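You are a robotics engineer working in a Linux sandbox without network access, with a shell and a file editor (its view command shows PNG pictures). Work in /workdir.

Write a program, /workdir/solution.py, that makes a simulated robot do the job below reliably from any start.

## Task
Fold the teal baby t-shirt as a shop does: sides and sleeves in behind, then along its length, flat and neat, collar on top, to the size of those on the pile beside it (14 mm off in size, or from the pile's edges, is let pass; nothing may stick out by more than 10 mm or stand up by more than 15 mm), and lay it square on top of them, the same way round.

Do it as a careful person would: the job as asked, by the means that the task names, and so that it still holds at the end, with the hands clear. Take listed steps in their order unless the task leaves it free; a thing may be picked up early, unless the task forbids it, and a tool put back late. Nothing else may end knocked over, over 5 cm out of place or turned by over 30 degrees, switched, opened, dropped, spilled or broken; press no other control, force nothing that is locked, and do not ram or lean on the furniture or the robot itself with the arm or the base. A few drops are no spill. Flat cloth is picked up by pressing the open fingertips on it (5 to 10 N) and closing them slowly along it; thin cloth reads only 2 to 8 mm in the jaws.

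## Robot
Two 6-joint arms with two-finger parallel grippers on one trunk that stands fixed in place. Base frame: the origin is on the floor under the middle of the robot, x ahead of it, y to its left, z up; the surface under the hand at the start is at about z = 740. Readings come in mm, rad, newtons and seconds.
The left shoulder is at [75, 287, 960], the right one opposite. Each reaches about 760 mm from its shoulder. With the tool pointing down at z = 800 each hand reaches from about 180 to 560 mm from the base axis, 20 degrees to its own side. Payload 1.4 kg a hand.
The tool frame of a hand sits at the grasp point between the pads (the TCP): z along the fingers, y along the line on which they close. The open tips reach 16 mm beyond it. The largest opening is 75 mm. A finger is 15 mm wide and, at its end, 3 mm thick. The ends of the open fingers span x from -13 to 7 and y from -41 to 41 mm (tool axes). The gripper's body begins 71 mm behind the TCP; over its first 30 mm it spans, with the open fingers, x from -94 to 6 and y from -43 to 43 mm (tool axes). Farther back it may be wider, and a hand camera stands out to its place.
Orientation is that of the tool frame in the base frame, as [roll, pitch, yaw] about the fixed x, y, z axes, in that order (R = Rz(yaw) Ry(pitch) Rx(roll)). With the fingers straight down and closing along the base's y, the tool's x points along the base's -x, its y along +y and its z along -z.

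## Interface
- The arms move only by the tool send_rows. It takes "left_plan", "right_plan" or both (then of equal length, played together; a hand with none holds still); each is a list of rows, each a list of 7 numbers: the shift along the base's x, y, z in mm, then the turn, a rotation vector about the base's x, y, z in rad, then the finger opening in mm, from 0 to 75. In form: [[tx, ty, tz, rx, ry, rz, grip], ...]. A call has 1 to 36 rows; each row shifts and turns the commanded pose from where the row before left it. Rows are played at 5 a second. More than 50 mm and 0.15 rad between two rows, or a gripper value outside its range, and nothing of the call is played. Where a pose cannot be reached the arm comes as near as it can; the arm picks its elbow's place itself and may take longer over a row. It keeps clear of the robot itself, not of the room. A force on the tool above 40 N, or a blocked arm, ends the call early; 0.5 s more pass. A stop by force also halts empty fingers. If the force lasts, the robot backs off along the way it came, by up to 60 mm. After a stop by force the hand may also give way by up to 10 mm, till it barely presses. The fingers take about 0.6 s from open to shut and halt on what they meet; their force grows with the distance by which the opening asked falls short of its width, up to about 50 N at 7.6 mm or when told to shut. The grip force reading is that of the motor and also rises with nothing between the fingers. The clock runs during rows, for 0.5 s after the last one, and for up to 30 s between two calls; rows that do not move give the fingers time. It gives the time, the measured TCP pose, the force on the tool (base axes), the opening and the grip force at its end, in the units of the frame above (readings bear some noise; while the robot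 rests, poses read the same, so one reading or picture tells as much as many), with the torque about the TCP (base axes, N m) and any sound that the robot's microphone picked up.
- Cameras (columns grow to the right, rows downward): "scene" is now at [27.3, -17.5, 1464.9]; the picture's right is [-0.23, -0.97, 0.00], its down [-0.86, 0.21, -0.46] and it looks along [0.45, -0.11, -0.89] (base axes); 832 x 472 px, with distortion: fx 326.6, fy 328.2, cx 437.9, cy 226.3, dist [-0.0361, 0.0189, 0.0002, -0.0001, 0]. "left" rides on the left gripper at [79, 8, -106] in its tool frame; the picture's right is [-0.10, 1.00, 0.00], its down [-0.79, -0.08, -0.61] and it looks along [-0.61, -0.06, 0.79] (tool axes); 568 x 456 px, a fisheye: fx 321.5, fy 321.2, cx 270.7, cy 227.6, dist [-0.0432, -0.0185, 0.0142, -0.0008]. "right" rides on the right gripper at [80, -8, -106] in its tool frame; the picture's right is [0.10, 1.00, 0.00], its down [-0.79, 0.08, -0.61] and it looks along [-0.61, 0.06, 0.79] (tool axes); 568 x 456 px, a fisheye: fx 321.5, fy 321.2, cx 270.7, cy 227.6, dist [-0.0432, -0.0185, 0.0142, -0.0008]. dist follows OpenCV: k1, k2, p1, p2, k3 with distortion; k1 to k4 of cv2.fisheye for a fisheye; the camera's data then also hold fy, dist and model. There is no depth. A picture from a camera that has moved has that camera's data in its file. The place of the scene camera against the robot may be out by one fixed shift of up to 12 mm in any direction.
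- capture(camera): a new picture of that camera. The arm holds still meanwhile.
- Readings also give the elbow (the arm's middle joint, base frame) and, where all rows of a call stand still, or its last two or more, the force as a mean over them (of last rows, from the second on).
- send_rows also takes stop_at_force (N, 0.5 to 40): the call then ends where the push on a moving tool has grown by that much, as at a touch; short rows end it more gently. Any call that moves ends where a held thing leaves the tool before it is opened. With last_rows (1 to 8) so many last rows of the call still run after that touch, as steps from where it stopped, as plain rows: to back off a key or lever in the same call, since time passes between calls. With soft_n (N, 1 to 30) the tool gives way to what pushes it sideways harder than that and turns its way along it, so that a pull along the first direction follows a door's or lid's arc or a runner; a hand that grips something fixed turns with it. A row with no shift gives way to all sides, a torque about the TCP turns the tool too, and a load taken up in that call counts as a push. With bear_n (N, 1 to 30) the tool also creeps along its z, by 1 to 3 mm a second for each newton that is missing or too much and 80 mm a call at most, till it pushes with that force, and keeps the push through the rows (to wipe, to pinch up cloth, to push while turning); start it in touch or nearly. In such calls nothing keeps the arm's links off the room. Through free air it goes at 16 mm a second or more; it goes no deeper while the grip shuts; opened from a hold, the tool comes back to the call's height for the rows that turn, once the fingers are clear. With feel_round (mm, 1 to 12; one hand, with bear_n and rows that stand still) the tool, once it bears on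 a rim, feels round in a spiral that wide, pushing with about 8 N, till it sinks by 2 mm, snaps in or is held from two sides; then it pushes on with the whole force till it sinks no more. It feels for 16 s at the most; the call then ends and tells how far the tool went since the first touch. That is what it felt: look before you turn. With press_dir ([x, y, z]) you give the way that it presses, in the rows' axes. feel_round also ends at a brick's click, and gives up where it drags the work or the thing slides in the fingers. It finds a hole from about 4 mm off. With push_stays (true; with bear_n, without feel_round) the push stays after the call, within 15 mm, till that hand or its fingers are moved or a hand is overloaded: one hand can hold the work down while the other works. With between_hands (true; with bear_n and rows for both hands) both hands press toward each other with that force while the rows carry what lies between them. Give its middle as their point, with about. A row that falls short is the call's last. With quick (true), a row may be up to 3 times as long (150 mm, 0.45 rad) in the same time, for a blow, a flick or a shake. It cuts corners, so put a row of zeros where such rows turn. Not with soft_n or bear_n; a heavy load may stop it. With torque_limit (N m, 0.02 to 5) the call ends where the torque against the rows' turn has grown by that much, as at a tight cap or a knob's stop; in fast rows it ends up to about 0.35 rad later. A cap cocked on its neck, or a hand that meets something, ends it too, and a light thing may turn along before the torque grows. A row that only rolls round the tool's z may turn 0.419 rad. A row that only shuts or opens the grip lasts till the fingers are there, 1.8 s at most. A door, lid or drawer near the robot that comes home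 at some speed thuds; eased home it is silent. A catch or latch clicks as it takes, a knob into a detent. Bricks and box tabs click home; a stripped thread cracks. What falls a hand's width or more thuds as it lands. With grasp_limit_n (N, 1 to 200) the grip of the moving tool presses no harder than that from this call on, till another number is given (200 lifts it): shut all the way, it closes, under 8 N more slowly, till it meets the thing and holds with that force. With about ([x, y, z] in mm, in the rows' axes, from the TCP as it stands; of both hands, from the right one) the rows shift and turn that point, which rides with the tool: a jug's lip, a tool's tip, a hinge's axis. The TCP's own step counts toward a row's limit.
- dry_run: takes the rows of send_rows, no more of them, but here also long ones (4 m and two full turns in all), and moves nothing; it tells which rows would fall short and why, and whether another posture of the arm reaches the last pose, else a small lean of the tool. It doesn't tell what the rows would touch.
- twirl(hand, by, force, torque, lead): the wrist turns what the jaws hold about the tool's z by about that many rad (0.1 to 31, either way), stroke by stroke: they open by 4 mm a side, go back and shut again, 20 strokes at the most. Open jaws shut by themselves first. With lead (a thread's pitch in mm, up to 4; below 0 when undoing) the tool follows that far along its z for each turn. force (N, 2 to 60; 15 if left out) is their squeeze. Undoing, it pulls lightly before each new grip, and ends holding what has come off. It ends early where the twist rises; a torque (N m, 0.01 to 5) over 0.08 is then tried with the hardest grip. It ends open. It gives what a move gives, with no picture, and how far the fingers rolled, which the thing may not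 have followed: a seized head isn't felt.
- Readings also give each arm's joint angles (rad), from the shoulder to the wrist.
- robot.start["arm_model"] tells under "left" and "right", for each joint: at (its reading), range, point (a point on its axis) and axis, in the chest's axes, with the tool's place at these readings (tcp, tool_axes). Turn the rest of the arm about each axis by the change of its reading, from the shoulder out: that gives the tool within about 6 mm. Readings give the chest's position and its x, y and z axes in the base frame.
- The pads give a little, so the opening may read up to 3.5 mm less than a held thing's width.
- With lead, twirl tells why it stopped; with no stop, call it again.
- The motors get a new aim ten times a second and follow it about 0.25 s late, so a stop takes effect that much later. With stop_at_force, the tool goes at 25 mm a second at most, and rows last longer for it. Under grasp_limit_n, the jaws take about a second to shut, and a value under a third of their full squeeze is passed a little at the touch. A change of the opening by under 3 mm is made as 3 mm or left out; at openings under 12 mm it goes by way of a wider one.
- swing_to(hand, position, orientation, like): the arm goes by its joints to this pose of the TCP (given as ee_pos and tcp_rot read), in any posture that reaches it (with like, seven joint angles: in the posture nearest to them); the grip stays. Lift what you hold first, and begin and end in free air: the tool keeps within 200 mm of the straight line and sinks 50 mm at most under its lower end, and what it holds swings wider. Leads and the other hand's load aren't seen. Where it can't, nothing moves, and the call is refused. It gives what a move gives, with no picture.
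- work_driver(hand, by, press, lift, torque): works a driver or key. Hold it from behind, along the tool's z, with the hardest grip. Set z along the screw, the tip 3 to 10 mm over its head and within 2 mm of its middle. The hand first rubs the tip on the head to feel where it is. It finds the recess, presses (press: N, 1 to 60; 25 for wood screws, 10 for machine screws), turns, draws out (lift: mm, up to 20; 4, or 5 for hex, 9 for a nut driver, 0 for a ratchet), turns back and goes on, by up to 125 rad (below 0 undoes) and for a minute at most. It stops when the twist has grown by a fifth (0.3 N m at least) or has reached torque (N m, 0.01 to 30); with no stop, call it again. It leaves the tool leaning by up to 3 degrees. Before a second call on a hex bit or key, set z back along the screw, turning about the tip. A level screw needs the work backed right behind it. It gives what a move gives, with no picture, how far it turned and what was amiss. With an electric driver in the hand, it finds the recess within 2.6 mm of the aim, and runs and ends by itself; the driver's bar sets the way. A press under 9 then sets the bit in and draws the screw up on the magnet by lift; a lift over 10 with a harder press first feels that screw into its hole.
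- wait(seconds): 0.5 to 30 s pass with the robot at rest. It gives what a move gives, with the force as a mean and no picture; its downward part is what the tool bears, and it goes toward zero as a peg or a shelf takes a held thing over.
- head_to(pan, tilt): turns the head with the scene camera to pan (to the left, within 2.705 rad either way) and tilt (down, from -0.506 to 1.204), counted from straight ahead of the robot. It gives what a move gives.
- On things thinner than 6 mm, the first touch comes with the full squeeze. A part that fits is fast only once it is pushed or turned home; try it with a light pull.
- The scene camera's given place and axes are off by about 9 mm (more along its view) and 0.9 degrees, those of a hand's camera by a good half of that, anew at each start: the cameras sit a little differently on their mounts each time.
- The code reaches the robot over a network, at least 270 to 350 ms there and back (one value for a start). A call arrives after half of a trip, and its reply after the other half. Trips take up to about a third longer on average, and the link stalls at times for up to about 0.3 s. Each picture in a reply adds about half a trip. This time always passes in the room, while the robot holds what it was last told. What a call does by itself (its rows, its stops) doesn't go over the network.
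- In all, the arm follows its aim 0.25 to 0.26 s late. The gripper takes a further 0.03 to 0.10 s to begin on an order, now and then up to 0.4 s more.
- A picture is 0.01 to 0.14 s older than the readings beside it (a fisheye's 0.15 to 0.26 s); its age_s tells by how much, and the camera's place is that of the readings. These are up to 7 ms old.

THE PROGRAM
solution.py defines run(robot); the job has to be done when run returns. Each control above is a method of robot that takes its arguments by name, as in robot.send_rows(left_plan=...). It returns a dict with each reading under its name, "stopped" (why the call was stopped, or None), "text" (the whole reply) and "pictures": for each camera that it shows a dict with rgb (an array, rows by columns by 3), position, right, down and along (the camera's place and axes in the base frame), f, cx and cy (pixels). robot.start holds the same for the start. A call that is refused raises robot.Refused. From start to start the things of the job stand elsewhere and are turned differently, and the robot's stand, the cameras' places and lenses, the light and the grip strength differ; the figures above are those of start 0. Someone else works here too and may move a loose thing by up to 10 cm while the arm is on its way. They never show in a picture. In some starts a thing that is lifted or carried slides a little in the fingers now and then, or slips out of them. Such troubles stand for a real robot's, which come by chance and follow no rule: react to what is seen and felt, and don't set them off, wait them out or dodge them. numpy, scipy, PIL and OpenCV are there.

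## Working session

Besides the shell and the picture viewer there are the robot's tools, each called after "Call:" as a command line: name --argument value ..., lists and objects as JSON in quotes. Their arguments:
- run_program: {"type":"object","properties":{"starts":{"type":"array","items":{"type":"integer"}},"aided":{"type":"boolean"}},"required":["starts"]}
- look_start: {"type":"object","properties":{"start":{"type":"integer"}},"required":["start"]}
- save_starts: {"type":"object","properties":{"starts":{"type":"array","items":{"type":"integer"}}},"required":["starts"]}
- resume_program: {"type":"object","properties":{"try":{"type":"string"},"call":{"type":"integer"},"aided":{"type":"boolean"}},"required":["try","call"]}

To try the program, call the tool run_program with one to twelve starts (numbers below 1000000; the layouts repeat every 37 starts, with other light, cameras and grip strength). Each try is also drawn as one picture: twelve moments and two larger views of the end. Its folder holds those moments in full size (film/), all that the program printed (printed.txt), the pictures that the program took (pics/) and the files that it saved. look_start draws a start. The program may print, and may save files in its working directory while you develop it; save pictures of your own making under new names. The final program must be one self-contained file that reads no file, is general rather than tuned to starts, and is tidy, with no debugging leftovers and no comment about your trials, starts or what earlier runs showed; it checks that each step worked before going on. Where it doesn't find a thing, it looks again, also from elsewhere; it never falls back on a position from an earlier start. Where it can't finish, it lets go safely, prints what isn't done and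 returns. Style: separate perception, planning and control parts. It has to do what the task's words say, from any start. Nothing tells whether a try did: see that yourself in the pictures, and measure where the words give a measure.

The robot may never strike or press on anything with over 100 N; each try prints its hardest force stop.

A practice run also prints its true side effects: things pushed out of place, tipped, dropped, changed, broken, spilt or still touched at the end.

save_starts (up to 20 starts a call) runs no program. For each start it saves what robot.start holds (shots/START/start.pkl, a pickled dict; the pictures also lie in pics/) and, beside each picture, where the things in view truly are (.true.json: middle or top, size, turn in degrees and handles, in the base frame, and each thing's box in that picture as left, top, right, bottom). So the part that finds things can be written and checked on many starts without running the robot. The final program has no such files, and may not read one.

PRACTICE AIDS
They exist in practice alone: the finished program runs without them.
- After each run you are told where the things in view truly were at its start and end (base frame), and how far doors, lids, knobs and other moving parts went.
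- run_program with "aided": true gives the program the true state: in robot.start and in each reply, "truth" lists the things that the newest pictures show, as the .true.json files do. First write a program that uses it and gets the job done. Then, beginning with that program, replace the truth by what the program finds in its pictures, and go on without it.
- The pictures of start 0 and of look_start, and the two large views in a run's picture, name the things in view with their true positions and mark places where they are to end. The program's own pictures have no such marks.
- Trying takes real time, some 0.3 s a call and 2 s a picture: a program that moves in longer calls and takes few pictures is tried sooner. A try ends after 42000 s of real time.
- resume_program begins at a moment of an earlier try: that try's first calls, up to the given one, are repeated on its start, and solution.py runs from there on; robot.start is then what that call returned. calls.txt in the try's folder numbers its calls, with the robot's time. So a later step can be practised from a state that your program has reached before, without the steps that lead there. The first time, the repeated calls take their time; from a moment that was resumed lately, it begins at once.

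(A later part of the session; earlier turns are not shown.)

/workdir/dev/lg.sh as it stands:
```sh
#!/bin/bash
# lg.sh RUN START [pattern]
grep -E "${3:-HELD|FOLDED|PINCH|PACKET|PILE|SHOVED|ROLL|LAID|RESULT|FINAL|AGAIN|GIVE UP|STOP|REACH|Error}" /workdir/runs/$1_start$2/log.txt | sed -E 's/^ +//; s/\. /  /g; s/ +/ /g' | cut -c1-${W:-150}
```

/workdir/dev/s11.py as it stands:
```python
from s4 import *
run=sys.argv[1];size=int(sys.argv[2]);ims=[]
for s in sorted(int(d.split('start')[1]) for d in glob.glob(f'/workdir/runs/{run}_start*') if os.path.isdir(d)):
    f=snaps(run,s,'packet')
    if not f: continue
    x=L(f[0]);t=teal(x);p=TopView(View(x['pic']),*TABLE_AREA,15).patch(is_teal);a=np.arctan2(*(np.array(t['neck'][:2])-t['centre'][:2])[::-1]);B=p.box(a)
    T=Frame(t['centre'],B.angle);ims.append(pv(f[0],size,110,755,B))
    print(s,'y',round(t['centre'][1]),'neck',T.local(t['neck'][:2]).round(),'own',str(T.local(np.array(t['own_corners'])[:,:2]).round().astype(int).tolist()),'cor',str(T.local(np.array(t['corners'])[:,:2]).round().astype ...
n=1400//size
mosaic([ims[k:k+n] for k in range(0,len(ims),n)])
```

Call:
run_program --starts '[151,165,167,168,169,173,176,179,180,182,183,184]' --aided true

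```text
start 151: the program ran to its end; ended at 300 s after 129 calls; force stops 0; side effects: none; picture: runs/037_start151/film.png
truly, at the start (base frame, mm): teal baby t-shirt middle [417.0, 7.0, 742.0], its own corners (two of the hem, then the upper outer ends) [[229.0, -121.0, 742.0], [240.0, 148.0, 745.0], [512.0, 212.0, 743.0], [496.0, -206.0, 743.0]], the middle of its top edge [577.0, 0.0, 742.0], 100% lying open; folded yellow baby t-shirt middle [378.0, 339.0, 770.0], turned -94.0 degrees; folded white baby t-shirt middle [374.0, 338.0, 750.0], turned -96.0 degrees; larder left door middle [348.0, -475.0, 998.0], turned to 0.0 degrees (shut 0.0, open 98.0)
truly, at the end (base frame, mm): teal baby t-shirt middle [367.0, 346.0, 792.0], its own corners (two of the hem, then the upper outer ends) [[439.0, 352.0, 794.0], [440.0, 288.0, 787.0], [394.0, 353.0, 797.0], [399.0, 315.0, 785.0]], the middle of its top edge [453.0, 327.0, 782.0], 28% lying open; folded yellow baby t-shirt middle [378.0, 339.0, 770.0], turned -94.0 degrees; folded white baby t-shirt middle [374.0, 338.0, 750.0], turned -96.0 degrees; larder left door middle [348.0, -475.0, 998.0], turned to 0.0 degrees (shut 0.0, open 98.0)
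truly, parts that move: larder left door turns from 0 (shut) to 98 (open) degrees: 0 at the start, 0 to 0 on the way, 0 at the end
The shirt is folded and lies on the pile.

start 165: the program ran to its end; ended at 273 s after 123 calls; force stops 0; side effects: none; picture: runs/037_start165/film.png
truly, at the start (base frame, mm): teal baby t-shirt middle [420.0, -5.0, 742.0], its own corners (two of the hem, then the upper outer ends) [[224.0, -119.0, 742.0], [253.0, 149.0, 745.0], [529.0, 194.0, 743.0], [484.0, -222.0, 743.0]], the middle of its top edge [579.0, -22.0, 742.0], 100% lying open; folded yellow baby t-shirt middle [362.0, 353.0, 770.0], turned -66.0 degrees; folded white baby t-shirt middle [357.0, 360.0, 750.0], turned -68.0 degrees; larder left door middle [348.0, -475.0, 998.0], turned to 0.0 degrees (shut 0.0, open 98.0)
truly, at the end (base frame, mm): teal baby t-shirt middle [346.0, 356.0, 791.0], its own corners (two of the hem, then the upper outer ends) [[399.0, 408.0, 790.0], [433.0, 352.0, 789.0], [349.0, 395.0, 793.0], [389.0, 334.0, 789.0]], the middle of its top edge [431.0, 389.0, 784.0], 29% lying open; folded yellow baby t-shirt middle [361.0, 353.0, 770.0], turned -66.0 degrees; folded white baby t-shirt middle [357.0, 360.0, 750.0], turned -68.0 degrees; larder left door middle [348.0, -475.0, 998.0], turned to 0.0 degrees (shut 0.0, open 98.0)
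truly, parts that move: larder left door turns from 0 (shut) to 98 (open) degrees: 0 at the start, 0 to 0 on the way, 0 at the end
The shirt is folded and lies on the pile.

start 167: the program ran to its end; ended at 282 s after 125 calls; force stops 0; side effects: none; picture: runs/037_start167/film.png
truly, at the start (base frame, mm): teal baby t-shirt middle [435.0, 55.0, 742.0], its own corners (two of the hem, then the upper outer ends) [[260.0, -89.0, 742.0], [246.0, 180.0, 745.0], [511.0, 269.0, 743.0], [533.0, -149.0, 743.0]], the middle of its top edge [595.0, 64.0, 742.0], 100% lying open; folded yellow baby t-shirt middle [332.0, 422.0, 770.0], turned -90.0 degrees; larder left door middle [348.0, -425.0, 998.0], turned to 0.0 degrees (shut 0.0, open 98.0); folded white baby t-shirt middle [329.0, 424.0, 750.0], turned -92.0 degrees
truly, at the end (base frame, mm): teal baby t-shirt middle [320.0, 427.0, 791.0], its own corners (two of the hem, then the upper outer ends) [[392.0, 451.0, 786.0], [382.0, 335.0, 787.0], [352.0, 458.0, 798.0], [355.0, 390.0, 787.0]], the middle of its top edge [409.0, 430.0, 782.0], 30% lying open; folded yellow baby t-shirt middle [332.0, 422.0, 770.0], turned -90.0 degrees; folded white baby t-shirt middle [329.0, 424.0, 750.0], turned -92.0 degrees; larder left door middle [348.0, -425.0, 998.0], turned to 0.0 degrees (shut 0.0, open 98.0)
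truly, parts that move: larder left door turns from 0 (shut) to 98 (open) degrees: 0 at the start, 0 to 0 on the way, 0 at the end
Not done: matching the pile's size and edges (it lies on the pile, but 22 mm off in size or from the edges).

start 168: the program ran to its end; ended at 262 s after 116 calls; force stops 0; side effects: none; picture: runs/037_start168/film.png
truly, at the start (base frame, mm): teal baby t-shirt middle [497.0, 29.0, 742.0], its own corners (two of the hem, then the upper outer ends) [[316.0, -107.0, 742.0], [313.0, 162.0, 745.0], [583.0, 239.0, 743.0], [586.0, -180.0, 743.0]], the middle of its top edge [657.0, 30.0, 742.0], 100% lying open; folded yellow baby t-shirt middle [435.0, 351.0, 770.0], turned -78.0 degrees; folded white baby t-shirt middle [432.0, 360.0, 750.0], turned -81.0 degrees; larder left door middle [448.0, -425.0, 998.0], turned to 0.0 degrees (shut 0.0, open 98.0)
truly, at the end (base frame, mm): teal baby t-shirt middle [426.0, 349.0, 792.0], its own corners (two of the hem, then the upper outer ends) [[490.0, 393.0, 785.0], [513.0, 309.0, 788.0], [447.0, 374.0, 793.0], [461.0, 314.0, 792.0]], the middle of its top edge [512.0, 363.0, 782.0], 29% lying open; folded yellow baby t-shirt middle [435.0, 351.0, 770.0], turned -78.0 degrees; folded white baby t-shirt middle [432.0, 360.0, 750.0], turned -81.0 degrees; larder left door middle [448.0, -425.0, 998.0], turned to 0.0 degrees (shut 0.0, open 98.0)
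truly, parts that move: larder left door turns from 0 (shut) to 98 (open) degrees: 0 at the start, 0 to 0 on the way, 0 at the end
The shirt is folded and lies on the pile.

start 169: the program ran to its end; ended at 250 s after 118 calls; force stops 0; side effects: none; picture: runs/037_start169/film.png
truly, at the start (base frame, mm): teal baby t-shirt middle [435.0, -53.0, 742.0], its own corners (two of the hem, then the upper outer ends) [[264.0, -201.0, 742.0], [243.0, 67.0, 745.0], [506.0, 162.0, 743.0], [538.0, -255.0, 743.0]], the middle of its top edge [595.0, -40.0, 742.0], 100% lying open; larder left door middle [348.0, -525.0, 998.0], turned to 0.0 degrees (shut 0.0, open 98.0); folded yellow baby t-shirt middle [354.0, 328.0, 770.0], turned -84.0 degrees; folded white baby t-shirt middle [352.0, 333.0, 750.0], turned -87.0 degrees
truly, at the end (base frame, mm): teal baby t-shirt middle [346.0, 329.0, 791.0], its own corners (two of the hem, then the upper outer ends) [[417.0, 365.0, 786.0], [421.0, 303.0, 790.0], [368.0, 370.0, 796.0], [375.0, 284.0, 790.0]], the middle of its top edge [434.0, 331.0, 782.0], 28% lying open; folded yellow baby t-shirt middle [354.0, 328.0, 770.0], turned -84.0 degrees; folded white baby t-shirt middle [352.0, 333.0, 750.0], turned -87.0 degrees; larder left door middle [348.0, -525.0, 998.0], turned to 0.0 degrees (shut 0.0, open 98.0)
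truly, parts that move: larder left door turns from 0 (shut) to 98 (open) degrees: 0 at the start, 0 to 0 on the way, 0 at the end
The shirt is folded and lies on the pile.

start 173: the program ran to its end; ended at 260 s after 120 calls; force stops 0; side effects: none; picture: runs/037_start173/film.png
truly, at the start (base frame, mm): teal baby t-shirt middle [511.0, -9.0, 742.0], its own corners (two of the hem, then the upper outer ends) [[327.0, -142.0, 742.0], [330.0, 127.0, 745.0], [601.0, 199.0, 743.0], [596.0, -219.0, 743.0]], the middle of its top edge [671.0, -11.0, 742.0], 100% lying open; folded yellow baby t-shirt middle [399.0, 333.0, 770.0], turned -70.0 degrees; folded white baby t-shirt middle [395.0, 340.0, 750.0], turned -73.0 degrees; larder left door middle [398.0, -475.0, 998.0], turned to 0.0 degrees (shut 0.0, open 98.0)
truly, at the end (base frame, mm): teal baby t-shirt middle [386.0, 329.0, 792.0], its own corners (two of the hem, then the upper outer ends) [[446.0, 368.0, 785.0], [468.0, 322.0, 792.0], [398.0, 375.0, 800.0], [430.0, 298.0, 790.0]], the middle of its top edge [470.0, 354.0, 785.0], 27% lying open; folded yellow baby t-shirt middle [399.0, 333.0, 770.0], turned -70.0 degrees; folded white baby t-shirt middle [395.0, 340.0, 750.0], turned -73.0 degrees; larder left door middle [398.0, -475.0, 998.0], turned to 0.0 degrees (shut 0.0, open 98.0)
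truly, parts that move: larder left door turns from 0 (shut) to 98 (open) degrees: 0 at the start, 0 to 0 on the way, 0 at the end
The shirt is folded and lies on the pile.

start 176: the program ran to its end; ended at 305 s after 125 calls; force stops 0; side effects: none; picture: runs/037_start176/film.png
truly, at the start (base frame, mm): teal baby t-shirt middle [403.0, 0.0, 742.0], its own corners (two of the hem, then the upper outer ends) [[219.0, -132.0, 742.0], [222.0, 137.0, 745.0], [493.0, 208.0, 743.0], [487.0, -210.0, 743.0]], the middle of its top edge [563.0, -2.0, 742.0], 100% lying open; folded yellow baby t-shirt middle [345.0, 346.0, 770.0], turned -92.0 degrees; folded white baby t-shirt middle [342.0, 346.0, 750.0], turned -95.0 degrees; larder left door middle [298.0, -475.0, 998.0], turned to 0.0 degrees (shut 0.0, open 98.0)
truly, at the end (base frame, mm): teal baby t-shirt middle [338.0, 346.0, 792.0], its own corners (two of the hem, then the upper outer ends) [[415.0, 362.0, 788.0], [415.0, 305.0, 793.0], [357.0, 388.0, 794.0], [353.0, 304.0, 797.0]], the middle of its top edge [426.0, 338.0, 782.0], 27% lying open; folded yellow baby t-shirt middle [345.0, 346.0, 770.0], turned -92.0 degrees; folded white baby t-shirt middle [342.0, 346.0, 750.0], turned -95.0 degrees; larder left door middle [298.0, -475.0, 998.0], turned to 0.0 degrees (shut 0.0, open 98.0)
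truly, parts that move: larder left door turns from 0 (shut) to 98 (open) degrees: 0 at the start, 0 to 0 on the way, 0 at the end
The shirt is folded and lies on the pile.

start 179: the program ran to its end; ended at 280 s after 129 calls; force stops 0; side effects: none; picture: runs/037_start179/film.png
truly, at the start (base frame, mm): teal baby t-shirt middle [395.0, -51.0, 742.0], its own corners (two of the hem, then the upper outer ends) [[227.0, -203.0, 742.0], [200.0, 64.0, 745.0], [460.0, 166.0, 743.0], [503.0, -250.0, 743.0]], the middle of its top edge [555.0, -34.0, 742.0], 100% lying open; folded yellow baby t-shirt middle [426.0, 323.0, 770.0], turned -94.0 degrees; folded white baby t-shirt middle [422.0, 323.0, 750.0], turned -96.0 degrees; larder left door middle [348.0, -525.0, 998.0], turned to 0.0 degrees (shut 0.0, open 98.0)
truly, at the end (base frame, mm): teal baby t-shirt middle [416.0, 323.0, 792.0], its own corners (two of the hem, then the upper outer ends) [[495.0, 351.0, 789.0], [495.0, 285.0, 788.0], [447.0, 353.0, 799.0], [434.0, 277.0, 790.0]], the middle of its top edge [504.0, 317.0, 786.0], 28% lying open; folded yellow baby t-shirt middle [426.0, 323.0, 770.0], turned -94.0 degrees; folded white baby t-shirt middle [422.0, 323.0, 750.0], turned -96.0 degrees; larder left door middle [348.0, -525.0, 998.0], turned to 0.0 degrees (shut 0.0, open 98.0)
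truly, parts that move: larder left door turns from 0 (shut) to 98 (open) degrees: 0 at the start, 0 to 0 on the way, 0 at the end
The shirt is folded and lies on the pile.

start 180: the program ran to its end; ended at 269 s after 122 calls; force stops 0; side effects: none; picture: runs/037_start180/film.png
truly, at the start (base frame, mm): teal baby t-shirt middle [389.0, 5.0, 742.0], its own corners (two of the hem, then the upper outer ends) [[215.0, -140.0, 742.0], [199.0, 129.0, 745.0], [464.0, 219.0, 743.0], [488.0, -198.0, 743.0]], the middle of its top edge [549.0, 14.0, 742.0], 100% lying open; folded yellow baby t-shirt middle [378.0, 339.0, 770.0], turned -68.0 degrees; folded white baby t-shirt middle [374.0, 346.0, 750.0], turned -71.0 degrees; larder left door middle [348.0, -475.0, 998.0], turned to 0.0 degrees (shut 0.0, open 98.0)
truly, at the end (base frame, mm): teal baby t-shirt middle [368.0, 336.0, 791.0], its own corners (two of the hem, then the upper outer ends) [[421.0, 399.0, 786.0], [446.0, 330.0, 790.0], [385.0, 377.0, 796.0], [400.0, 299.0, 791.0]], the middle of its top edge [453.0, 369.0, 782.0], 30% lying open; folded yellow baby t-shirt middle [378.0, 338.0, 770.0], turned -68.0 degrees; folded white baby t-shirt middle [374.0, 346.0, 750.0], turned -71.0 degrees; larder left door middle [348.0, -475.0, 998.0], turned to 0.0 degrees (shut 0.0, open 98.0)
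truly, parts that move: larder left door turns from 0 (shut) to 98 (open) degrees: 0 at the start, 0 to 0 on the way, 0 at the end
The shirt is folded and lies on the pile.

start 182: the program ran to its end; ended at 273 s after 120 calls; force stops 0; side effects: none; picture: runs/037_start182/film.png
truly, at the start (base frame, mm): teal baby t-shirt middle [455.0, -63.0, 742.0], its own corners (two of the hem, then the upper outer ends) [[284.0, -212.0, 742.0], [262.0, 56.0, 745.0], [525.0, 153.0, 743.0], [559.0, -264.0, 743.0]], the middle of its top edge [615.0, -50.0, 742.0], 100% lying open; folded yellow baby t-shirt middle [402.0, 294.0, 770.0], turned -75.0 degrees; folded white baby t-shirt middle [399.0, 302.0, 750.0], turned -78.0 degrees; larder left door middle [348.0, -525.0, 998.0], turned to 0.0 degrees (shut 0.0, open 98.0)
truly, at the end (base frame, mm): teal baby t-shirt middle [391.0, 289.0, 792.0], its own corners (two of the hem, then the upper outer ends) [[449.0, 352.0, 783.0], [468.0, 276.0, 791.0], [413.0, 333.0, 797.0], [425.0, 242.0, 789.0]], the middle of its top edge [476.0, 309.0, 782.0], 27% lying open; folded yellow baby t-shirt middle [402.0, 294.0, 770.0], turned -75.0 degrees; folded white baby t-shirt middle [399.0, 302.0, 750.0], turned -78.0 degrees; larder left door middle [348.0, -525.0, 998.0], turned to 0.0 degrees (shut 0.0, open 98.0)
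truly, parts that move: larder left door turns from 0 (shut) to 98 (open) degrees: 0 at the start, 0 to 0 on the way, 0 at the end
The shirt is folded and lies on the pile.

start 183: the program ran to its end; ended at 280 s after 121 calls; force stops 1, the hardest at 46 N; side effects: none; picture: runs/037_start183/film.png
truly, at the start (base frame, mm): teal baby t-shirt middle [361.0, -45.0, 742.0], its own corners (two of the hem, then the upper outer ends) [[175.0, -175.0, 742.0], [182.0, 94.0, 745.0], [454.0, 161.0, 743.0], [442.0, -257.0, 743.0]], the middle of its top edge [521.0, -50.0, 742.0], 100% lying open; folded yellow baby t-shirt middle [311.0, 286.0, 770.0], turned -114.0 degrees; folded white baby t-shirt middle [308.0, 286.0, 750.0], turned -116.0 degrees; larder left door middle [298.0, -525.0, 998.0], turned to 0.0 degrees (shut 0.0, open 98.0); vinegar bottle middle [365.0, -598.0, 885.0], turned -83.0 degrees
truly, at the end (base frame, mm): teal baby t-shirt middle [304.0, 283.0, 792.0], its own corners (two of the hem, then the upper outer ends) [[399.0, 281.0, 793.0], [363.0, 213.0, 792.0], [328.0, 302.0, 792.0], [294.0, 235.0, 793.0]], the middle of its top edge [378.0, 231.0, 790.0], 29% lying open; folded yellow baby t-shirt middle [311.0, 286.0, 770.0], turned -114.0 degrees; folded white baby t-shirt middle [308.0, 286.0, 750.0], turned -116.0 degrees; larder left door middle [298.0, -525.0, 998.0], turned to 0.0 degrees (shut 0.0, open 98.0)
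truly, parts that move: larder left door turns from 0 (shut) to 98 (open) degrees: 0 at the start, 0 to 0 on the way, 0 at the end
The shirt is folded and lies on the pile.

start 184: the program ran to its end; ended at 261 s after 120 calls; force stops 0; side effects: none; picture: runs/037_start184/film.png
truly, at the start (base frame, mm): teal baby t-shirt middle [455.0, 48.0, 742.0], its own corners (two of the hem, then the upper outer ends) [[272.0, -86.0, 742.0], [273.0, 183.0, 745.0], [543.0, 257.0, 743.0], [542.0, -162.0, 743.0]], the middle of its top edge [615.0, 47.0, 742.0], 100% lying open; folded yellow baby t-shirt middle [430.0, 385.0, 770.0], turned -86.0 degrees; folded white baby t-shirt middle [428.0, 389.0, 750.0], turned -89.0 degrees; larder left door middle [348.0, -425.0, 998.0], turned to 0.0 degrees (shut 0.0, open 98.0)
truly, at the end (base frame, mm): teal baby t-shirt middle [414.0, 382.0, 792.0], its own corners (two of the hem, then the upper outer ends) [[488.0, 408.0, 788.0], [489.0, 334.0, 791.0], [447.0, 402.0, 797.0], [444.0, 347.0, 793.0]], the middle of its top edge [499.0, 390.0, 783.0], 27% lying open; larder left door middle [348.0, -425.0, 998.0], turned to 0.0 degrees (shut 0.0, open 98.0); folded yellow baby t-shirt middle [430.0, 385.0, 770.0], turned -86.0 degrees; folded white baby t-shirt middle [428.0, 389.0, 750.0], turned -89.0 degrees
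truly, parts that move: larder left door turns from 0 (shut) to 98 (open) degrees: 0 at the start, 0 to 0 on the way, 0 at the end
The shirt is folded and lies on the pile.
```

```bash
cd /workdir/dev; export OMP_NUM_THREADS=1; mkdir -p old12; cp a_geom.py b_see.py c_kin.py d_plan.py e_ctl.py z_dbg.py j_job.py old12/; ./r1.sh 037; python3 t24.py 037; python3 s12.py 037 345
```

```text
151(3): A [1.4 -6.1] 0.5;ROLL 21 [0 14 25] [-0 21 -29] [0 21 -43] [0 21 -58] 161.1;P 0 7.0;LIFTED 7.0 6.5;H [-2.1 5] -6.0 [-14.5 58] 6.3;H [-2.7 4] -5.5 [-18.2 56] 6.3;H [-2.9 2.9] -5.2 [-20.7 54] 6.3;LAID [-7.3 4.5] 1.7 [176.2 165.5];FINAL [-91.9 -76] [87.7 86.9] off 5.5;

165(17): A [0.4 -3.8] 3.0;ROLL 20 [-1 11 23] [0 18 -32] [-1 18 -45] [-6 18 -57] 155.1;P 0 6.7;LIFTED 6.7 6.3;H [2.5 2.9] -7.2 [-14.4 55.1] 6.3;H [0.5 2.2] -5.0 [-24.2 53.1] 6.3;H [-1.8 1.9] -2.5 [-29.6 51.1] 6.3;LAID [0.7 10.5] -2.8 [174.1 165.8];FINAL [-90.9 -83.6] [92 86.9] off 7.5;

167(19): A [-1.3 -1.4] 0.0;ROLL 21 [-0 20 25] [-0 29 -28] [-0 29 -43] [0 28 -57] 165.8;P 0 6.8;LIFTED 6.8 6.2;H [-4.6 -5] -10.0 [-14.6 60.3] 6.2;H [-7.8 -2.4] -7.5 [-21.9 62.8] 6.2;H [-8.3 -1.7] -7.2 [-22.6 62.8] 6.2;LAID [-7.8 -5.7] 3.8 [172.1 195.7];FINAL [-89.1 -92.7] [90.2 92.6] off 22.3;GIVE UP it lies on the pile, but 22 mm off in size or from the edges ;

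168(20): A [-5.1 -0.3] 1.2;ROLL 20 [1 16 25] [0 24 -31] [0 24 -46] [0 24 -58] 152.7;P 0 6.8;LIFTED 6.8 6.4;H [-3.8 0.9] -2.5 [-14.4 53.9] 6.3;LAID [0.3 3.6] -5.0 [166.3 162.9];FINAL [-84.6 -92.7] [91.1 77.3] off 11.2;

169(21): A [5.3 -6.6] -0.5;ROLL 20 [-0 14 25] [0 21 -31] [0 21 -45] [0 21 -58] 147.5;P 0 7.5;LIFTED 7.5 6.8;H [1.5 1.2] -6.2 [-14.3 51.3] 6.8;H [-1.3 0] -3.4 [-21.8 49.3] 6.8;LAID [2.6 5.7] -4.6 [170.8 158.9];FINAL [-89 -83.9] [88.9 79] off 2.5;

173(25): A [-2.3 -6.6] 2.0;ROLL 20 [0 25 25] [0 35 -32] [0 35 -46] [0 35 -58] 154.3;P 0 6.6;LIFTED 6.6 6.3;H [-2.2 1] -7.7 [-14.4 54.6] 6.3;H [-4.1 0.4] -6.5 [-19.8 52.6] 6.3;H [-4.7 -0] -5.6 [-21.8 50.6] 6.3;LAID [-0.2 5.6] -8.2 [170.2 161.6];FINAL [-90.7 -87.1] [90.7 77.4] off 5.6;

176(28): A [-1.4 -1.8] 0.4;ROLL 20 [0 14 25] [0 21 -31] [0 21 -45] [0 21 -58] 149.9;P 0 7.0;LIFTED 7.0 6.5;H [1.4 0.7] -1.8 [-14.3 52.5] 6.3;LAID [3.3 2.5] -2.2 [177.6 158.5];FINAL [-82.3 -80.1] [98 77.2] off 9.0;

179(31): A [-1.8 -1.3] 0.5;ROLL 20 [1 14 25] [0 21 -31] [0 21 -45] [0 21 -58] 149.9;P 0 7.0;LIFTED 7.0 6.5;H [3.7 -4.5] -8.9 [-14.3 52.5] 6.5;H [-1.5 -0.9] -2.6 [-27.9 53.6] 6.5;LAID [2.2 0.9] -3.3 [170 165.5];FINAL [-89.6 -83.2] [90.6 86.3] off 6.4;

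180(32): A [-2.8 -4.7] 0.9;ROLL 20 [-1 19 25] [0 28 -30] [0 28 -43] [1 26 -54] 149.8;P 0 6.1;LIFTED 6.1 5.2;H [0.5 -1.3] -5.9 [-14.3 52.4] 5.0;H [-1.2 -0.8] -3.6 [-20.8 51.9] 5.0;LAID [0.8 2.6] -2.4 [164.8 169.3];FINAL [-85.2 -85.2] [91.3 86.8] off 9.0;

182(34): A [4.4 -7.2] -0.1;ROLL 20 [-2 27 25] [0 37 -31] [0 37 -45] [0 37 -58] 147.3;P 0 6.8;LIFTED 6.8 6.4;H [-3.5 -0.9] -7.0 [-14.3 51.2] 6.3;H [-4.3 -1.3] -6.9 [-17.3 50.4] 6.3;H [-4.6 -1.2] -6.7 [-19.3 49.7] 6.3;LAID [-0.2 4.3] -7.5 [170.2 161.1];FINAL [-93.7 -88.5] [88.8 78] off 7.0;

183(35): A [2.4 -11.7] -0.5;ROLL 20 [-4 -15 24] [0 -12 -24] [-0 -12 -34] [-3 -9 -39] 141.9;P 0 7.0;LIFTED 7.0 6.6;H [2 -3.4] -3.0 [-14.2 48.5] 6.6;LAID [2.5 -3.6] -1.4 [180.2 161.5];FINAL [-84.6 -84.5] [98.7 82] off 9.7;

184(36): A [-5.2 0.8] -0.6;ROLL 20 [-1 14 25] [0 21 -31] [0 21 -46] [0 21 -58] 155.0;P 0 6.8;LIFTED 6.8 6.4;H [-3.3 -3] -11.7 [-14.4 55] 6.4;H [-6.9 -0.8] -6.1 [-23.5 54.5] 6.4;H [-6.8 -1.6] -5.9 [-22.3 53.1] 6.4;LAID [-4.6 -1] -3.0 [161 170];FINAL [-90 -91.4] [84.8 77.1] off 9.9;

151 centre [-11.   6.] neck [76. -7.] corners [[69,-73],[65,85],[-83,78],[-94,-57]] top 829.0 810.0 neck-near 170 W 158
165 centre [-12.   9.] neck [79.  4.] corners [[-88,-58],[73,-74],[60,87],[-87,79]] top 822.0 810.0 neck-near 167 W 161
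167 centre [-12.   5.] neck [77.  8.] corners [[-92,-51],[66,-79],[71,86],[-83,83]] top 819.0 813.0 neck-near 169 W 165
168 centre [-9. -0.] neck [78. -4.] corners [[-87,-65],[71,-83],[70,72],[-82,72]] top 819.0 809.0 neck-near 165 W 155
169 centre [-8.  2.] neck [80. -5.] corners [[-91,-59],[73,-83],[73,71],[-77,73]] top 820.0 809.0 neck-near 171 W 156
173 centre [-14.   1.] neck [74. -5.] corners [[-96,-58],[70,-82],[66,71],[-82,71]] top 828.0 810.0 neck-near 169 W 153
176 centre [-7. -0.] neck [81. -5.] corners [[79,-74],[76,71],[-80,73],[-86,-67]] top 821.0 808.0 neck-near 167 W 148
179 centre [-10.  -1.] neck [78. -1.] corners [[-82,-68],[74,-80],[63,76],[-84,68]] top 824.0 811.0 neck-near 162 W 156
180 centre [-10.   2.] neck [81.  1.] corners [[-86,-58],[71,-85],[74,69],[-82,75]] top 821.0 810.0 neck-near 167 W 160
182 centre [-12.  -2.] neck [75. -5.] corners [[-97,-60],[69,-83],[70,63],[-78,69]] top 828.0 813.0 neck-near 172 W 151
183 centre [-5. -6.] neck [ 84. -23.] corners [[92,-69],[76,78],[-73,70],[-84,-70]] top 829.0 811.0 neck-near 167 W 148
184 centre [-16.  -2.] neck [69.  0.] corners [[-91,-59],[59,-86],[61,78],[-85,73]] top 821.0 812.0 neck-near 161 W 164
151 u -92 82 v -73 84  W 157
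165 u -91 86 v -80 84  W 164
167 u -89 84 v -90 90  W 180
168 u -84 85 v -89 75  W 164
169 u -89 83 v -80 76  W 156
173 u -90 85 v -84 75  W 158
176 u -82 92 v -77 74  W 151
179 u -90 84 v -80 84  W 163
180 u -86 85 v -82 84  W 166
182 u -94 83 v -85 76  W 160
183 u -85 92 v -82 79  W 160
184 u -90 79 v -88 75  W 162
```

View /workdir/dev/m.png

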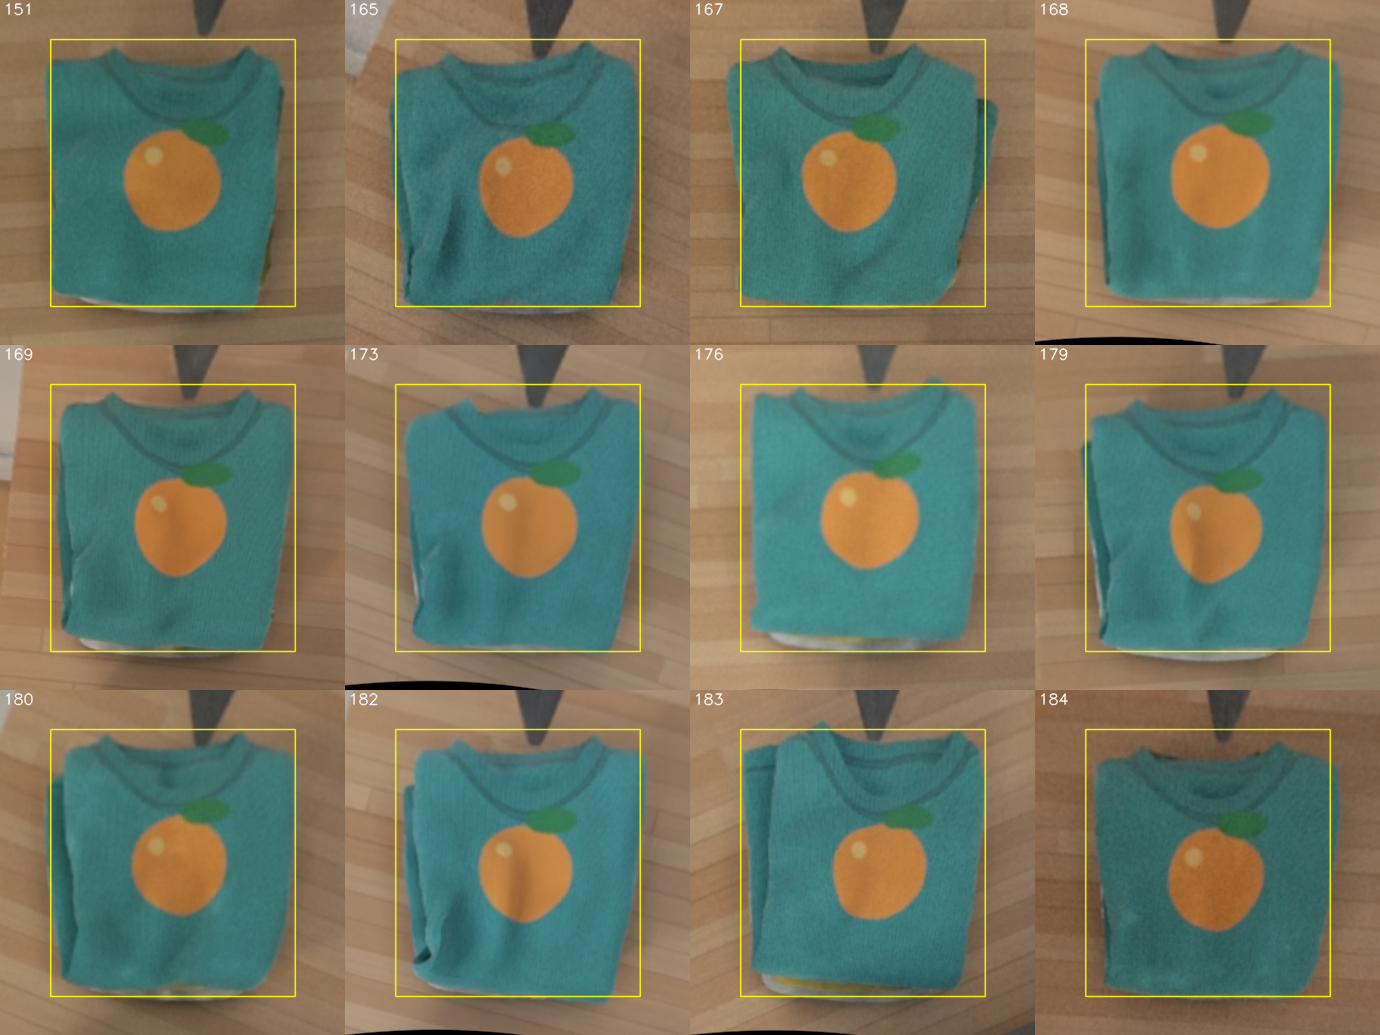

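```bash
cd /workdir/dev; export OMP_NUM_THREADS=1; for s in 151 167 183 184; do grep -oE " w[0-9]+ " ../runs/037_start$s/log.txt | tail -1; done; ls -l --time-style=full-iso ../runs/037_start151/log.txt ../runs/037_start151/film.png; W=210 ./lg.sh 037 167; echo; W=210 ./lg.sh 037 183;  python3 s11.py 037 230
```

```text
 w6585 
 w6224 
 w6457 
 w6277 
-rw-r--r-- 1 agent agent 1419269 1970-01-01 00:00:00.000000000 +0000 ../runs/037_start151/film.png
-rw-r--r-- 1 agent agent   13076 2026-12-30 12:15:46.006123575 +0000 ../runs/037_start151/log.txt
PINCH left 0 3.4 yaw 23 lean 0 tilt 0 open 32.0 z 0.5
PINCH right 0 2.2 yaw 50 lean 10 tilt 0 open 35.0 z -0.2
HELD left wish [70 74.] excess [-0.9 0.3] [1.9, 2.2]
FOLDED left [70 74.6] max 75.6
PINCH right 0 1.9 yaw -4 lean 36 tilt 0 open 36.0 z 2.1
PINCH left 0 2.2 yaw -51 lean 19 tilt 0 open 36.0 z 1.8
HELD right wish [70 73.4] excess [4.3 5.2] [1.9, 1.9]
FOLDED right [69.5 74.9] max 76.4
PINCH left 0 1.9 yaw -85 lean 31 tilt 4 open 32.0 z 5.3
PINCH right 0 2.5 yaw 95 lean 31 tilt 4 open 32.0 z 4.5
PACKET [447.2 60.4] 3.2 [175.3 172.7]
PILE [332.3 423.6] -0.6
PACKET [447.3 60.4] 3.2 [175.1 172.7]
ROLL 21 [-0 20 25.] [ -0 29 -28.] [ -0 29 -43.] [ 0 28 -57.] 165.8
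PINCH left 0 6.8 yaw -1 lean 20 tilt 25 open 56.0 z 5.3
LAID [-7.8 -5.7] 3.8 [172.1 195.7]
FINAL [-89.1 -92.7] [90.2 92.6] off 22.3
GIVE UP it lies on the pile, but 22 mm off in size or from the edges 

PINCH left 0 1.9 yaw 18 lean 14 tilt 0 open 31.0 z 1.3
PINCH right 0 2.4 yaw 61 lean 20 tilt 0 open 35.0 z 2.4
HELD left wish [70 74.] excess [-7 -9.3] [1.9, 2.4]
FOLDED left [66.4 65 ] max 67.8
PINCH right 0 1.9 yaw -10 lean 12 tilt 0 open 33.0 z 1.1
PINCH left 0 2.0 yaw -62 lean 18 tilt 0 open 35.0 z 1.5
HELD right wish [73.6 79 ] excess [ 3.8 -8.7] [1.9, 2.0]
FOLDED right [75.3 71.3] max 75.8
t167.9 w3496 n12 bear |l tip [234 6 745] err [-12.2 0.7 0.8] r[-0 0 0] F [0 1 6] op 31.6 |r tip [ 233 -102 744] err [-11 3 0.4] r[ 1 -0 0] F [-5 -5 12] op 32.0 STOP stopped in row 4 (right hand): the force on t
PINCH left 0 2.2 yaw -92 lean 32 tilt 4 open 32.0 z 3.8
PINCH right 0 4.4 yaw 88 lean 32 tilt 4 open 32.0 z 5.8
PACKET [445.3 -54.8] -0.0 [170.9 144.5]
PILE [310.3 284.1] -23.7
PACKET [445.3 -54.8] -0.0 [170.9 144.5]
ROLL 20 [ -4 -15 24.] [ 0 -12 -24.] [ -0 -12 -34.] [ -3 -9 -39.] 141.9
PINCH left 0 7.0 yaw -27 lean -15 tilt 24 open 56.0 z 5.9
LAID [ 2.5 -3.6] -1.4 [180.2 161.5]
FINAL [-84.6 -84.5] [98.7 82 ] off 9.7
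151 y 4 neck [94.  0.] own [[66, 1], [78, 42], [19, -20], [32, 30]] cor [[-74, -72], [86, -79], [107, 47], [-77, 72]] 781.0
165 y 3 neck [94. -4.] own [[71, -11], [74, 31], [18, -40], [28, 35]] cor [[83, -82], [93, 66], [-78, 74], [-76, -71]] 773.0
167 y 53 neck [96. -8.] own [[71, -4], [68, 54], [26, -49], [36, 34]] cor [[-70, -75], [86, -84], [90, 69], [-77, 67]] 786.0
168 y 43 neck [93. -5.] own [[73, -14], [78, 40], [19, -24], [26, 38]] cor [[-71, -71], [87, -76], [92, 66], [-78, 72]] 776.0
169 y -45 neck [93. -6.] own [[79, -17], [73, 32], [22, -47], [22, 49]] cor [[-73, -75], [87, -76], [87, 71], [-79, 71]] 774.0
173 y -4 neck [94. -3.] own [[72, -5], [69, 25], [22, -52], [29, 39]] cor [[-71, -74], [85, -79], [91, 68], [-80, 70]] 775.0
176 y -2 neck [94. -3.] own [[75, -10], [82, 33], [14, -52], [15, 45]] cor [[-73, -72], [89, -74], [92, 66], [-77, 75]] 780.0
179 y -58 neck [92. -4.] own [[77, -18], [77, 26], [21, -46], [16, 33]] cor [[-76, -72], [85, -74], [87, 73], [-76, 73]] 775.0
180 y 11 neck [96. -8.] own [[75, -27], [68, 30], [24, -45], [12, 45]] cor [[-76, -75], [90, -76], [90, 70], [-77, 68]] 775.0
182 y -62 neck [93. -9.] own [[85, -29], [69, 16], [25, -48], [18, 51]] cor [[-72, -65], [103, -57], [88, 71], [-80, 69]] 784.0
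183 y -54 neck [90. -0.] own [[82, -26], [85, 28], [11, -36], [15, 47]] cor [[-76, -69], [84, -70], [93, 61], [-67, 74]] 781.0
184 y 66 neck [ 91. -10.] own [[74, -3], [69, 40], [28, -25], [24, 38]] cor [[-73, -75], [85, -80], [87, 69], [-69, 67]] 784.0
```

View /workdir/dev/m.png

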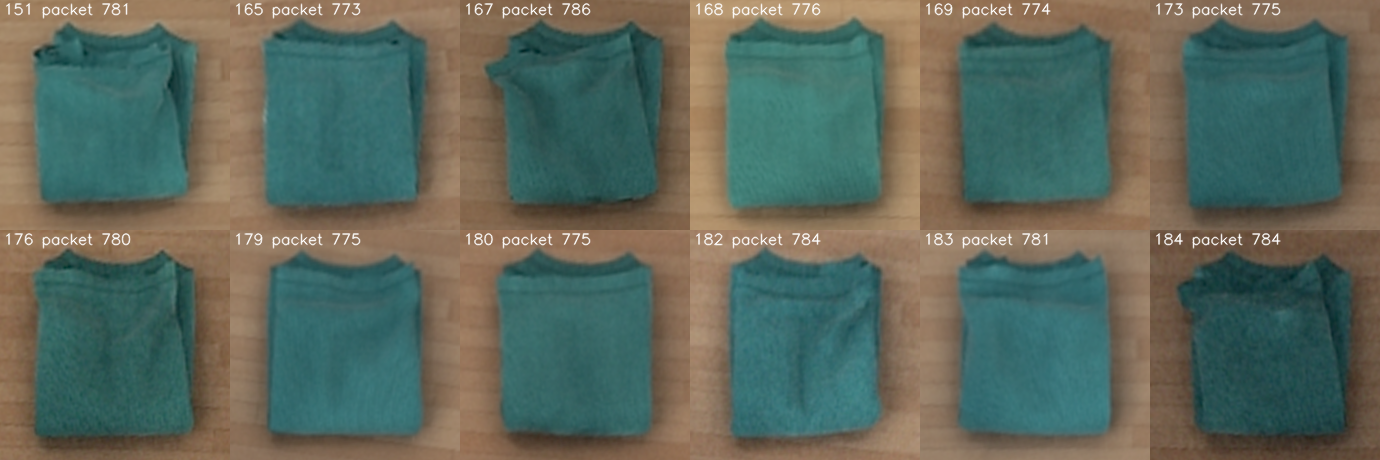

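```bash
cd /workdir/dev; export OMP_NUM_THREADS=1; cat t27.py; echo; cat t22.py; echo; cat s14.py; python3 t27.py 037
```

```text
"""where the hem comes to lie, sideways"""
from s4 import *
import re
f=lambda s:np.array([float(x) for x in re.findall(r'-?\d+\.?\d*',s)])
R=[]
for run in sys.argv[1:]:
  for d in sorted(glob.glob(f'/workdir/runs/{run}_start*')):
    if not os.path.isdir(d): continue
    s=int(d.split('start')[1]);log=open(d+'/log.txt').read()
    if 'PACKET' not in log or 'FOLDED right' not in log: continue
    part=log.split('FOLDED right')[-1].split('PACKET')[0].split('\n')
    if sum(l.startswith('PINCH') for l in part)!=2: continue
    t0=teal(L(snaps(run,s,'_locate')[-1]));t2=teal(L(snaps(run,s,'_packet')[0]))
    hem0=np.array(t0['own_corners'])[:2,:2].mean(0);n0=np.array(t0['neck'][:2]);c0=np.array(t0['corners'])[:,:2]
    near=c0[np.argsort(c0[:,0])[:2]].mean(0);a=np.arctan2(*(n0-near)[::-1]);F=Frame(n0,a);F2=Frame(t2['neck'][:2],a)
    def tips(l): return {x[0]:f(x)[:6] for x in l.split('|')[1:]}
    pin=tips([l for l in part if 'bear' in l][-1]);k=[i for i,l in enumerate(part) if 'TRUE hemheld' in l][0]
    end={}
    for l in part[:k]:
        if l.startswith(' t'): end.update(tips(l))
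    p=[F.local(pin[h][:2])[1] for h in 'lr'];pa=[F.local(pin[h][:2]-pin[h][3:5])[1] for h in 'lr'];e=[F2.local(end[h][:2])[1] for h in 'lr']
    c2=F2.local(np.array(t2['corners'])[:,:2]);fold=c2[np.argsort(c2[:,0])[:2],1].mean()
    own=F2.local(np.array(t2['own_corners'])[:2,:2])[:,1].mean();own0=F.local(hem0)[1]
    dr=f([l for l in part if l.startswith('follow drawn')][0]);true_shift=F.local(t2['neck'][:2])
    R.append((int(run),s,np.mean(pa),np.mean(p),np.mean(e),own0,own,own-own0,fold,dr[1],dr[2],true_shift[1],n0[1]))
    print('%d %3d aimed %5.1f pinched %5.1f end %5.1f | hem0 %5.1f hem %5.1f moved %5.1f fold %5.1f | seen shift %5.1f turn %4.1f true %5.1f y %4.0f'%R[-1])
R=np.array(R)
for run in np.unique(R[:,0]): print(run,R[R[:,0]==run,2:].mean(0).round(1),R[R[:,0]==run,2:].std(0).round(1))
y=R[:,7];X={'1':1+0*y,'end-pinch':R[:,4]-R[:,3],'y':R[:,12]/100}
A=np.stack(list(X.values()),1);c=np.linalg.lstsq(A,y,rcond=None)[0];r=y-A@c;se=np.sqrt(np.diag(np.linalg.inv(A.T@A))*(r@r)/(len(y)-len(c)))
print(' '.join('%s %.2f(%.2f)'%z for z in zip(X,c,se)),'rms %.1f'%r.std())

from s4 import *
import re
R=[]
for run in sys.argv[1:]:
  for d in sorted(glob.glob(f'/workdir/runs/{run}_start*')):
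    if not os.path.isdir(d): continue
    s=int(d.split('start')[1]);log=open(d+'/log.txt').read()
    if 'HOLDING' not in log or (run=='033' and s in (2,30)): continue
    P=pframe(L(snaps(run,s,'pile')[0]));la=[f for f in snaps(run,s,'laid') if 'scene' in f]
    def off(f,k):
        t=teal(L(f));o=P.local(np.array(t['own_corners'])[:,:2])-P.local(t['neck'][:2]);return k*o[:2,1].mean(),abs(o[0,1]-o[1,1])
    ang=[np.array(x.split(),float) for x in re.findall(r'\[([^\]]*)\]',re.findall(r'^ROLL.*',log,re.M)[-1])]
    a,b,c=off(snaps(run,s,'hover')[-1],-1),off([f for f in snaps(run,s,'flipheld') if 'scene' in f][0],1),off(la[-1],1)
    R.append((int(run),s,ang[0][1],ang[0][2],ang[-1][2],a[0],b[0],c[0],a[1],c[1]))
R=np.array(R)
for r in R[np.argsort(R[:,4])]: print('%d %3d lean %3.0f tilts %2.0f %3.0f  off %3.0f %3.0f %3.0f  span %3.0f %3.0f'%tuple(r))
y=R[:,7];F={'1':1+0*y,'before':R[:,5],'lean':R[:,2],'t0':R[:,3]-25,'t1':R[:,4]+58}
A=np.stack(list(F.values()),1);c=np.linalg.lstsq(A,y,rcond=None)[0];r=y-A@c;se=np.sqrt(np.diag(np.linalg.inv(A.T@A))*(r@r)/(len(y)-len(c)))
print(' '.join('%s %.2f(%.2f)'%z for z in zip(F,c,se)),'rms %.1f'%r.std())

"""s14.py SIZE RUN:START... : hem fold: strip, drawn, held, packet"""
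from s4 import *
size=int(sys.argv[1]);rows=[]
for a in sys.argv[2:]:
    run,s=a.split(':');r=[]
    fs=[snaps(run,s,'_locate')[-1],snaps(run,s,'_drawn')[-1],snaps(run,s,'_hemheld')[-1],snaps(run,s,'_packet')[0]]
    for f in fs:
        t=teal(L(f)) or teal(L(fs[-1]))
        r.append(pv(f,size,200,750,Frame(np.array(t['neck'][:2])-[150,0],0)))
    rows.append(r)
mosaic(rows)
37 151 aimed   1.5 pinched   1.3 end  11.2 | hem0   5.7 hem  21.1 moved  15.4 fold  -1.3 | seen shift   1.3 turn  0.1 true   2.2 y    0
37 165 aimed   2.1 pinched   3.0 end  11.5 | hem0   7.0 hem  14.1 moved   7.1 fold   4.4 | seen shift   4.0 turn  0.4 true   5.1 y  -19
37 167 aimed  -2.8 pinched  -2.4 end  16.0 | hem0   2.4 hem  32.2 moved  29.8 fold   0.5 | seen shift   4.4 turn -1.1 true  -4.0 y   60
37 168 aimed  -0.1 pinched   1.0 end   6.3 | hem0   5.7 hem  18.6 moved  12.8 fold   6.7 | seen shift   6.0 turn -0.4 true   4.4 y   39
37 169 aimed  -3.9 pinched  -6.6 end   6.8 | hem0  -0.1 hem  12.7 moved  12.8 fold  -2.8 | seen shift  -2.2 turn  1.2 true   3.0 y  -41
37 173 aimed  -1.8 pinched  -2.0 end  10.9 | hem0   2.0 hem  13.0 moved  10.9 fold   0.8 | seen shift   2.1 turn  0.1 true  -0.2 y   -7
37 176 aimed  -3.2 pinched  -4.0 end   5.6 | hem0  -0.5 hem  14.0 moved  14.6 fold  -0.5 | seen shift  -2.1 turn  0.2 true  -0.9 y   -1
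37 179 aimed  -1.9 pinched  -6.1 end   5.6 | hem0   2.1 hem   7.7 moved   5.6 fold  -3.7 | seen shift -11.8 turn  0.5 true  -9.5 y  -37
37 180 aimed   3.5 pinched   2.0 end   9.0 | hem0  -0.1 hem  10.0 moved  10.1 fold   8.4 | seen shift   2.0 turn -1.1 true  -4.8 y   15
37 182 aimed  -1.6 pinched  -3.8 end   6.2 | hem0  -0.3 hem   2.4 moved   2.7 fold   3.7 | seen shift  -7.4 turn  1.3 true   0.2 y  -59
37 183 aimed  -1.6 pinched  -3.0 end   1.9 | hem0  -1.0 hem   1.0 moved   2.0 fold   0.3 | seen shift  -4.2 turn -0.1 true  -4.1 y  -49
37 184 aimed  -2.3 pinched  -0.9 end  18.9 | hem0   1.3 hem  29.4 moved  28.1 fold  13.6 | seen shift  21.7 turn -4.2 true  -8.0 y   67
37.0 [-1.  -1.8  9.2  2.  14.7 12.6  2.5  1.1 -0.3 -1.4 -2.7] [ 2.2  3.   4.6  2.6  9.1  8.4  4.9  7.9  1.4  4.5 39.9]
1 3.49(2.26) end-pinch 0.87(0.19) y 13.80(2.15) rms 2.3
```

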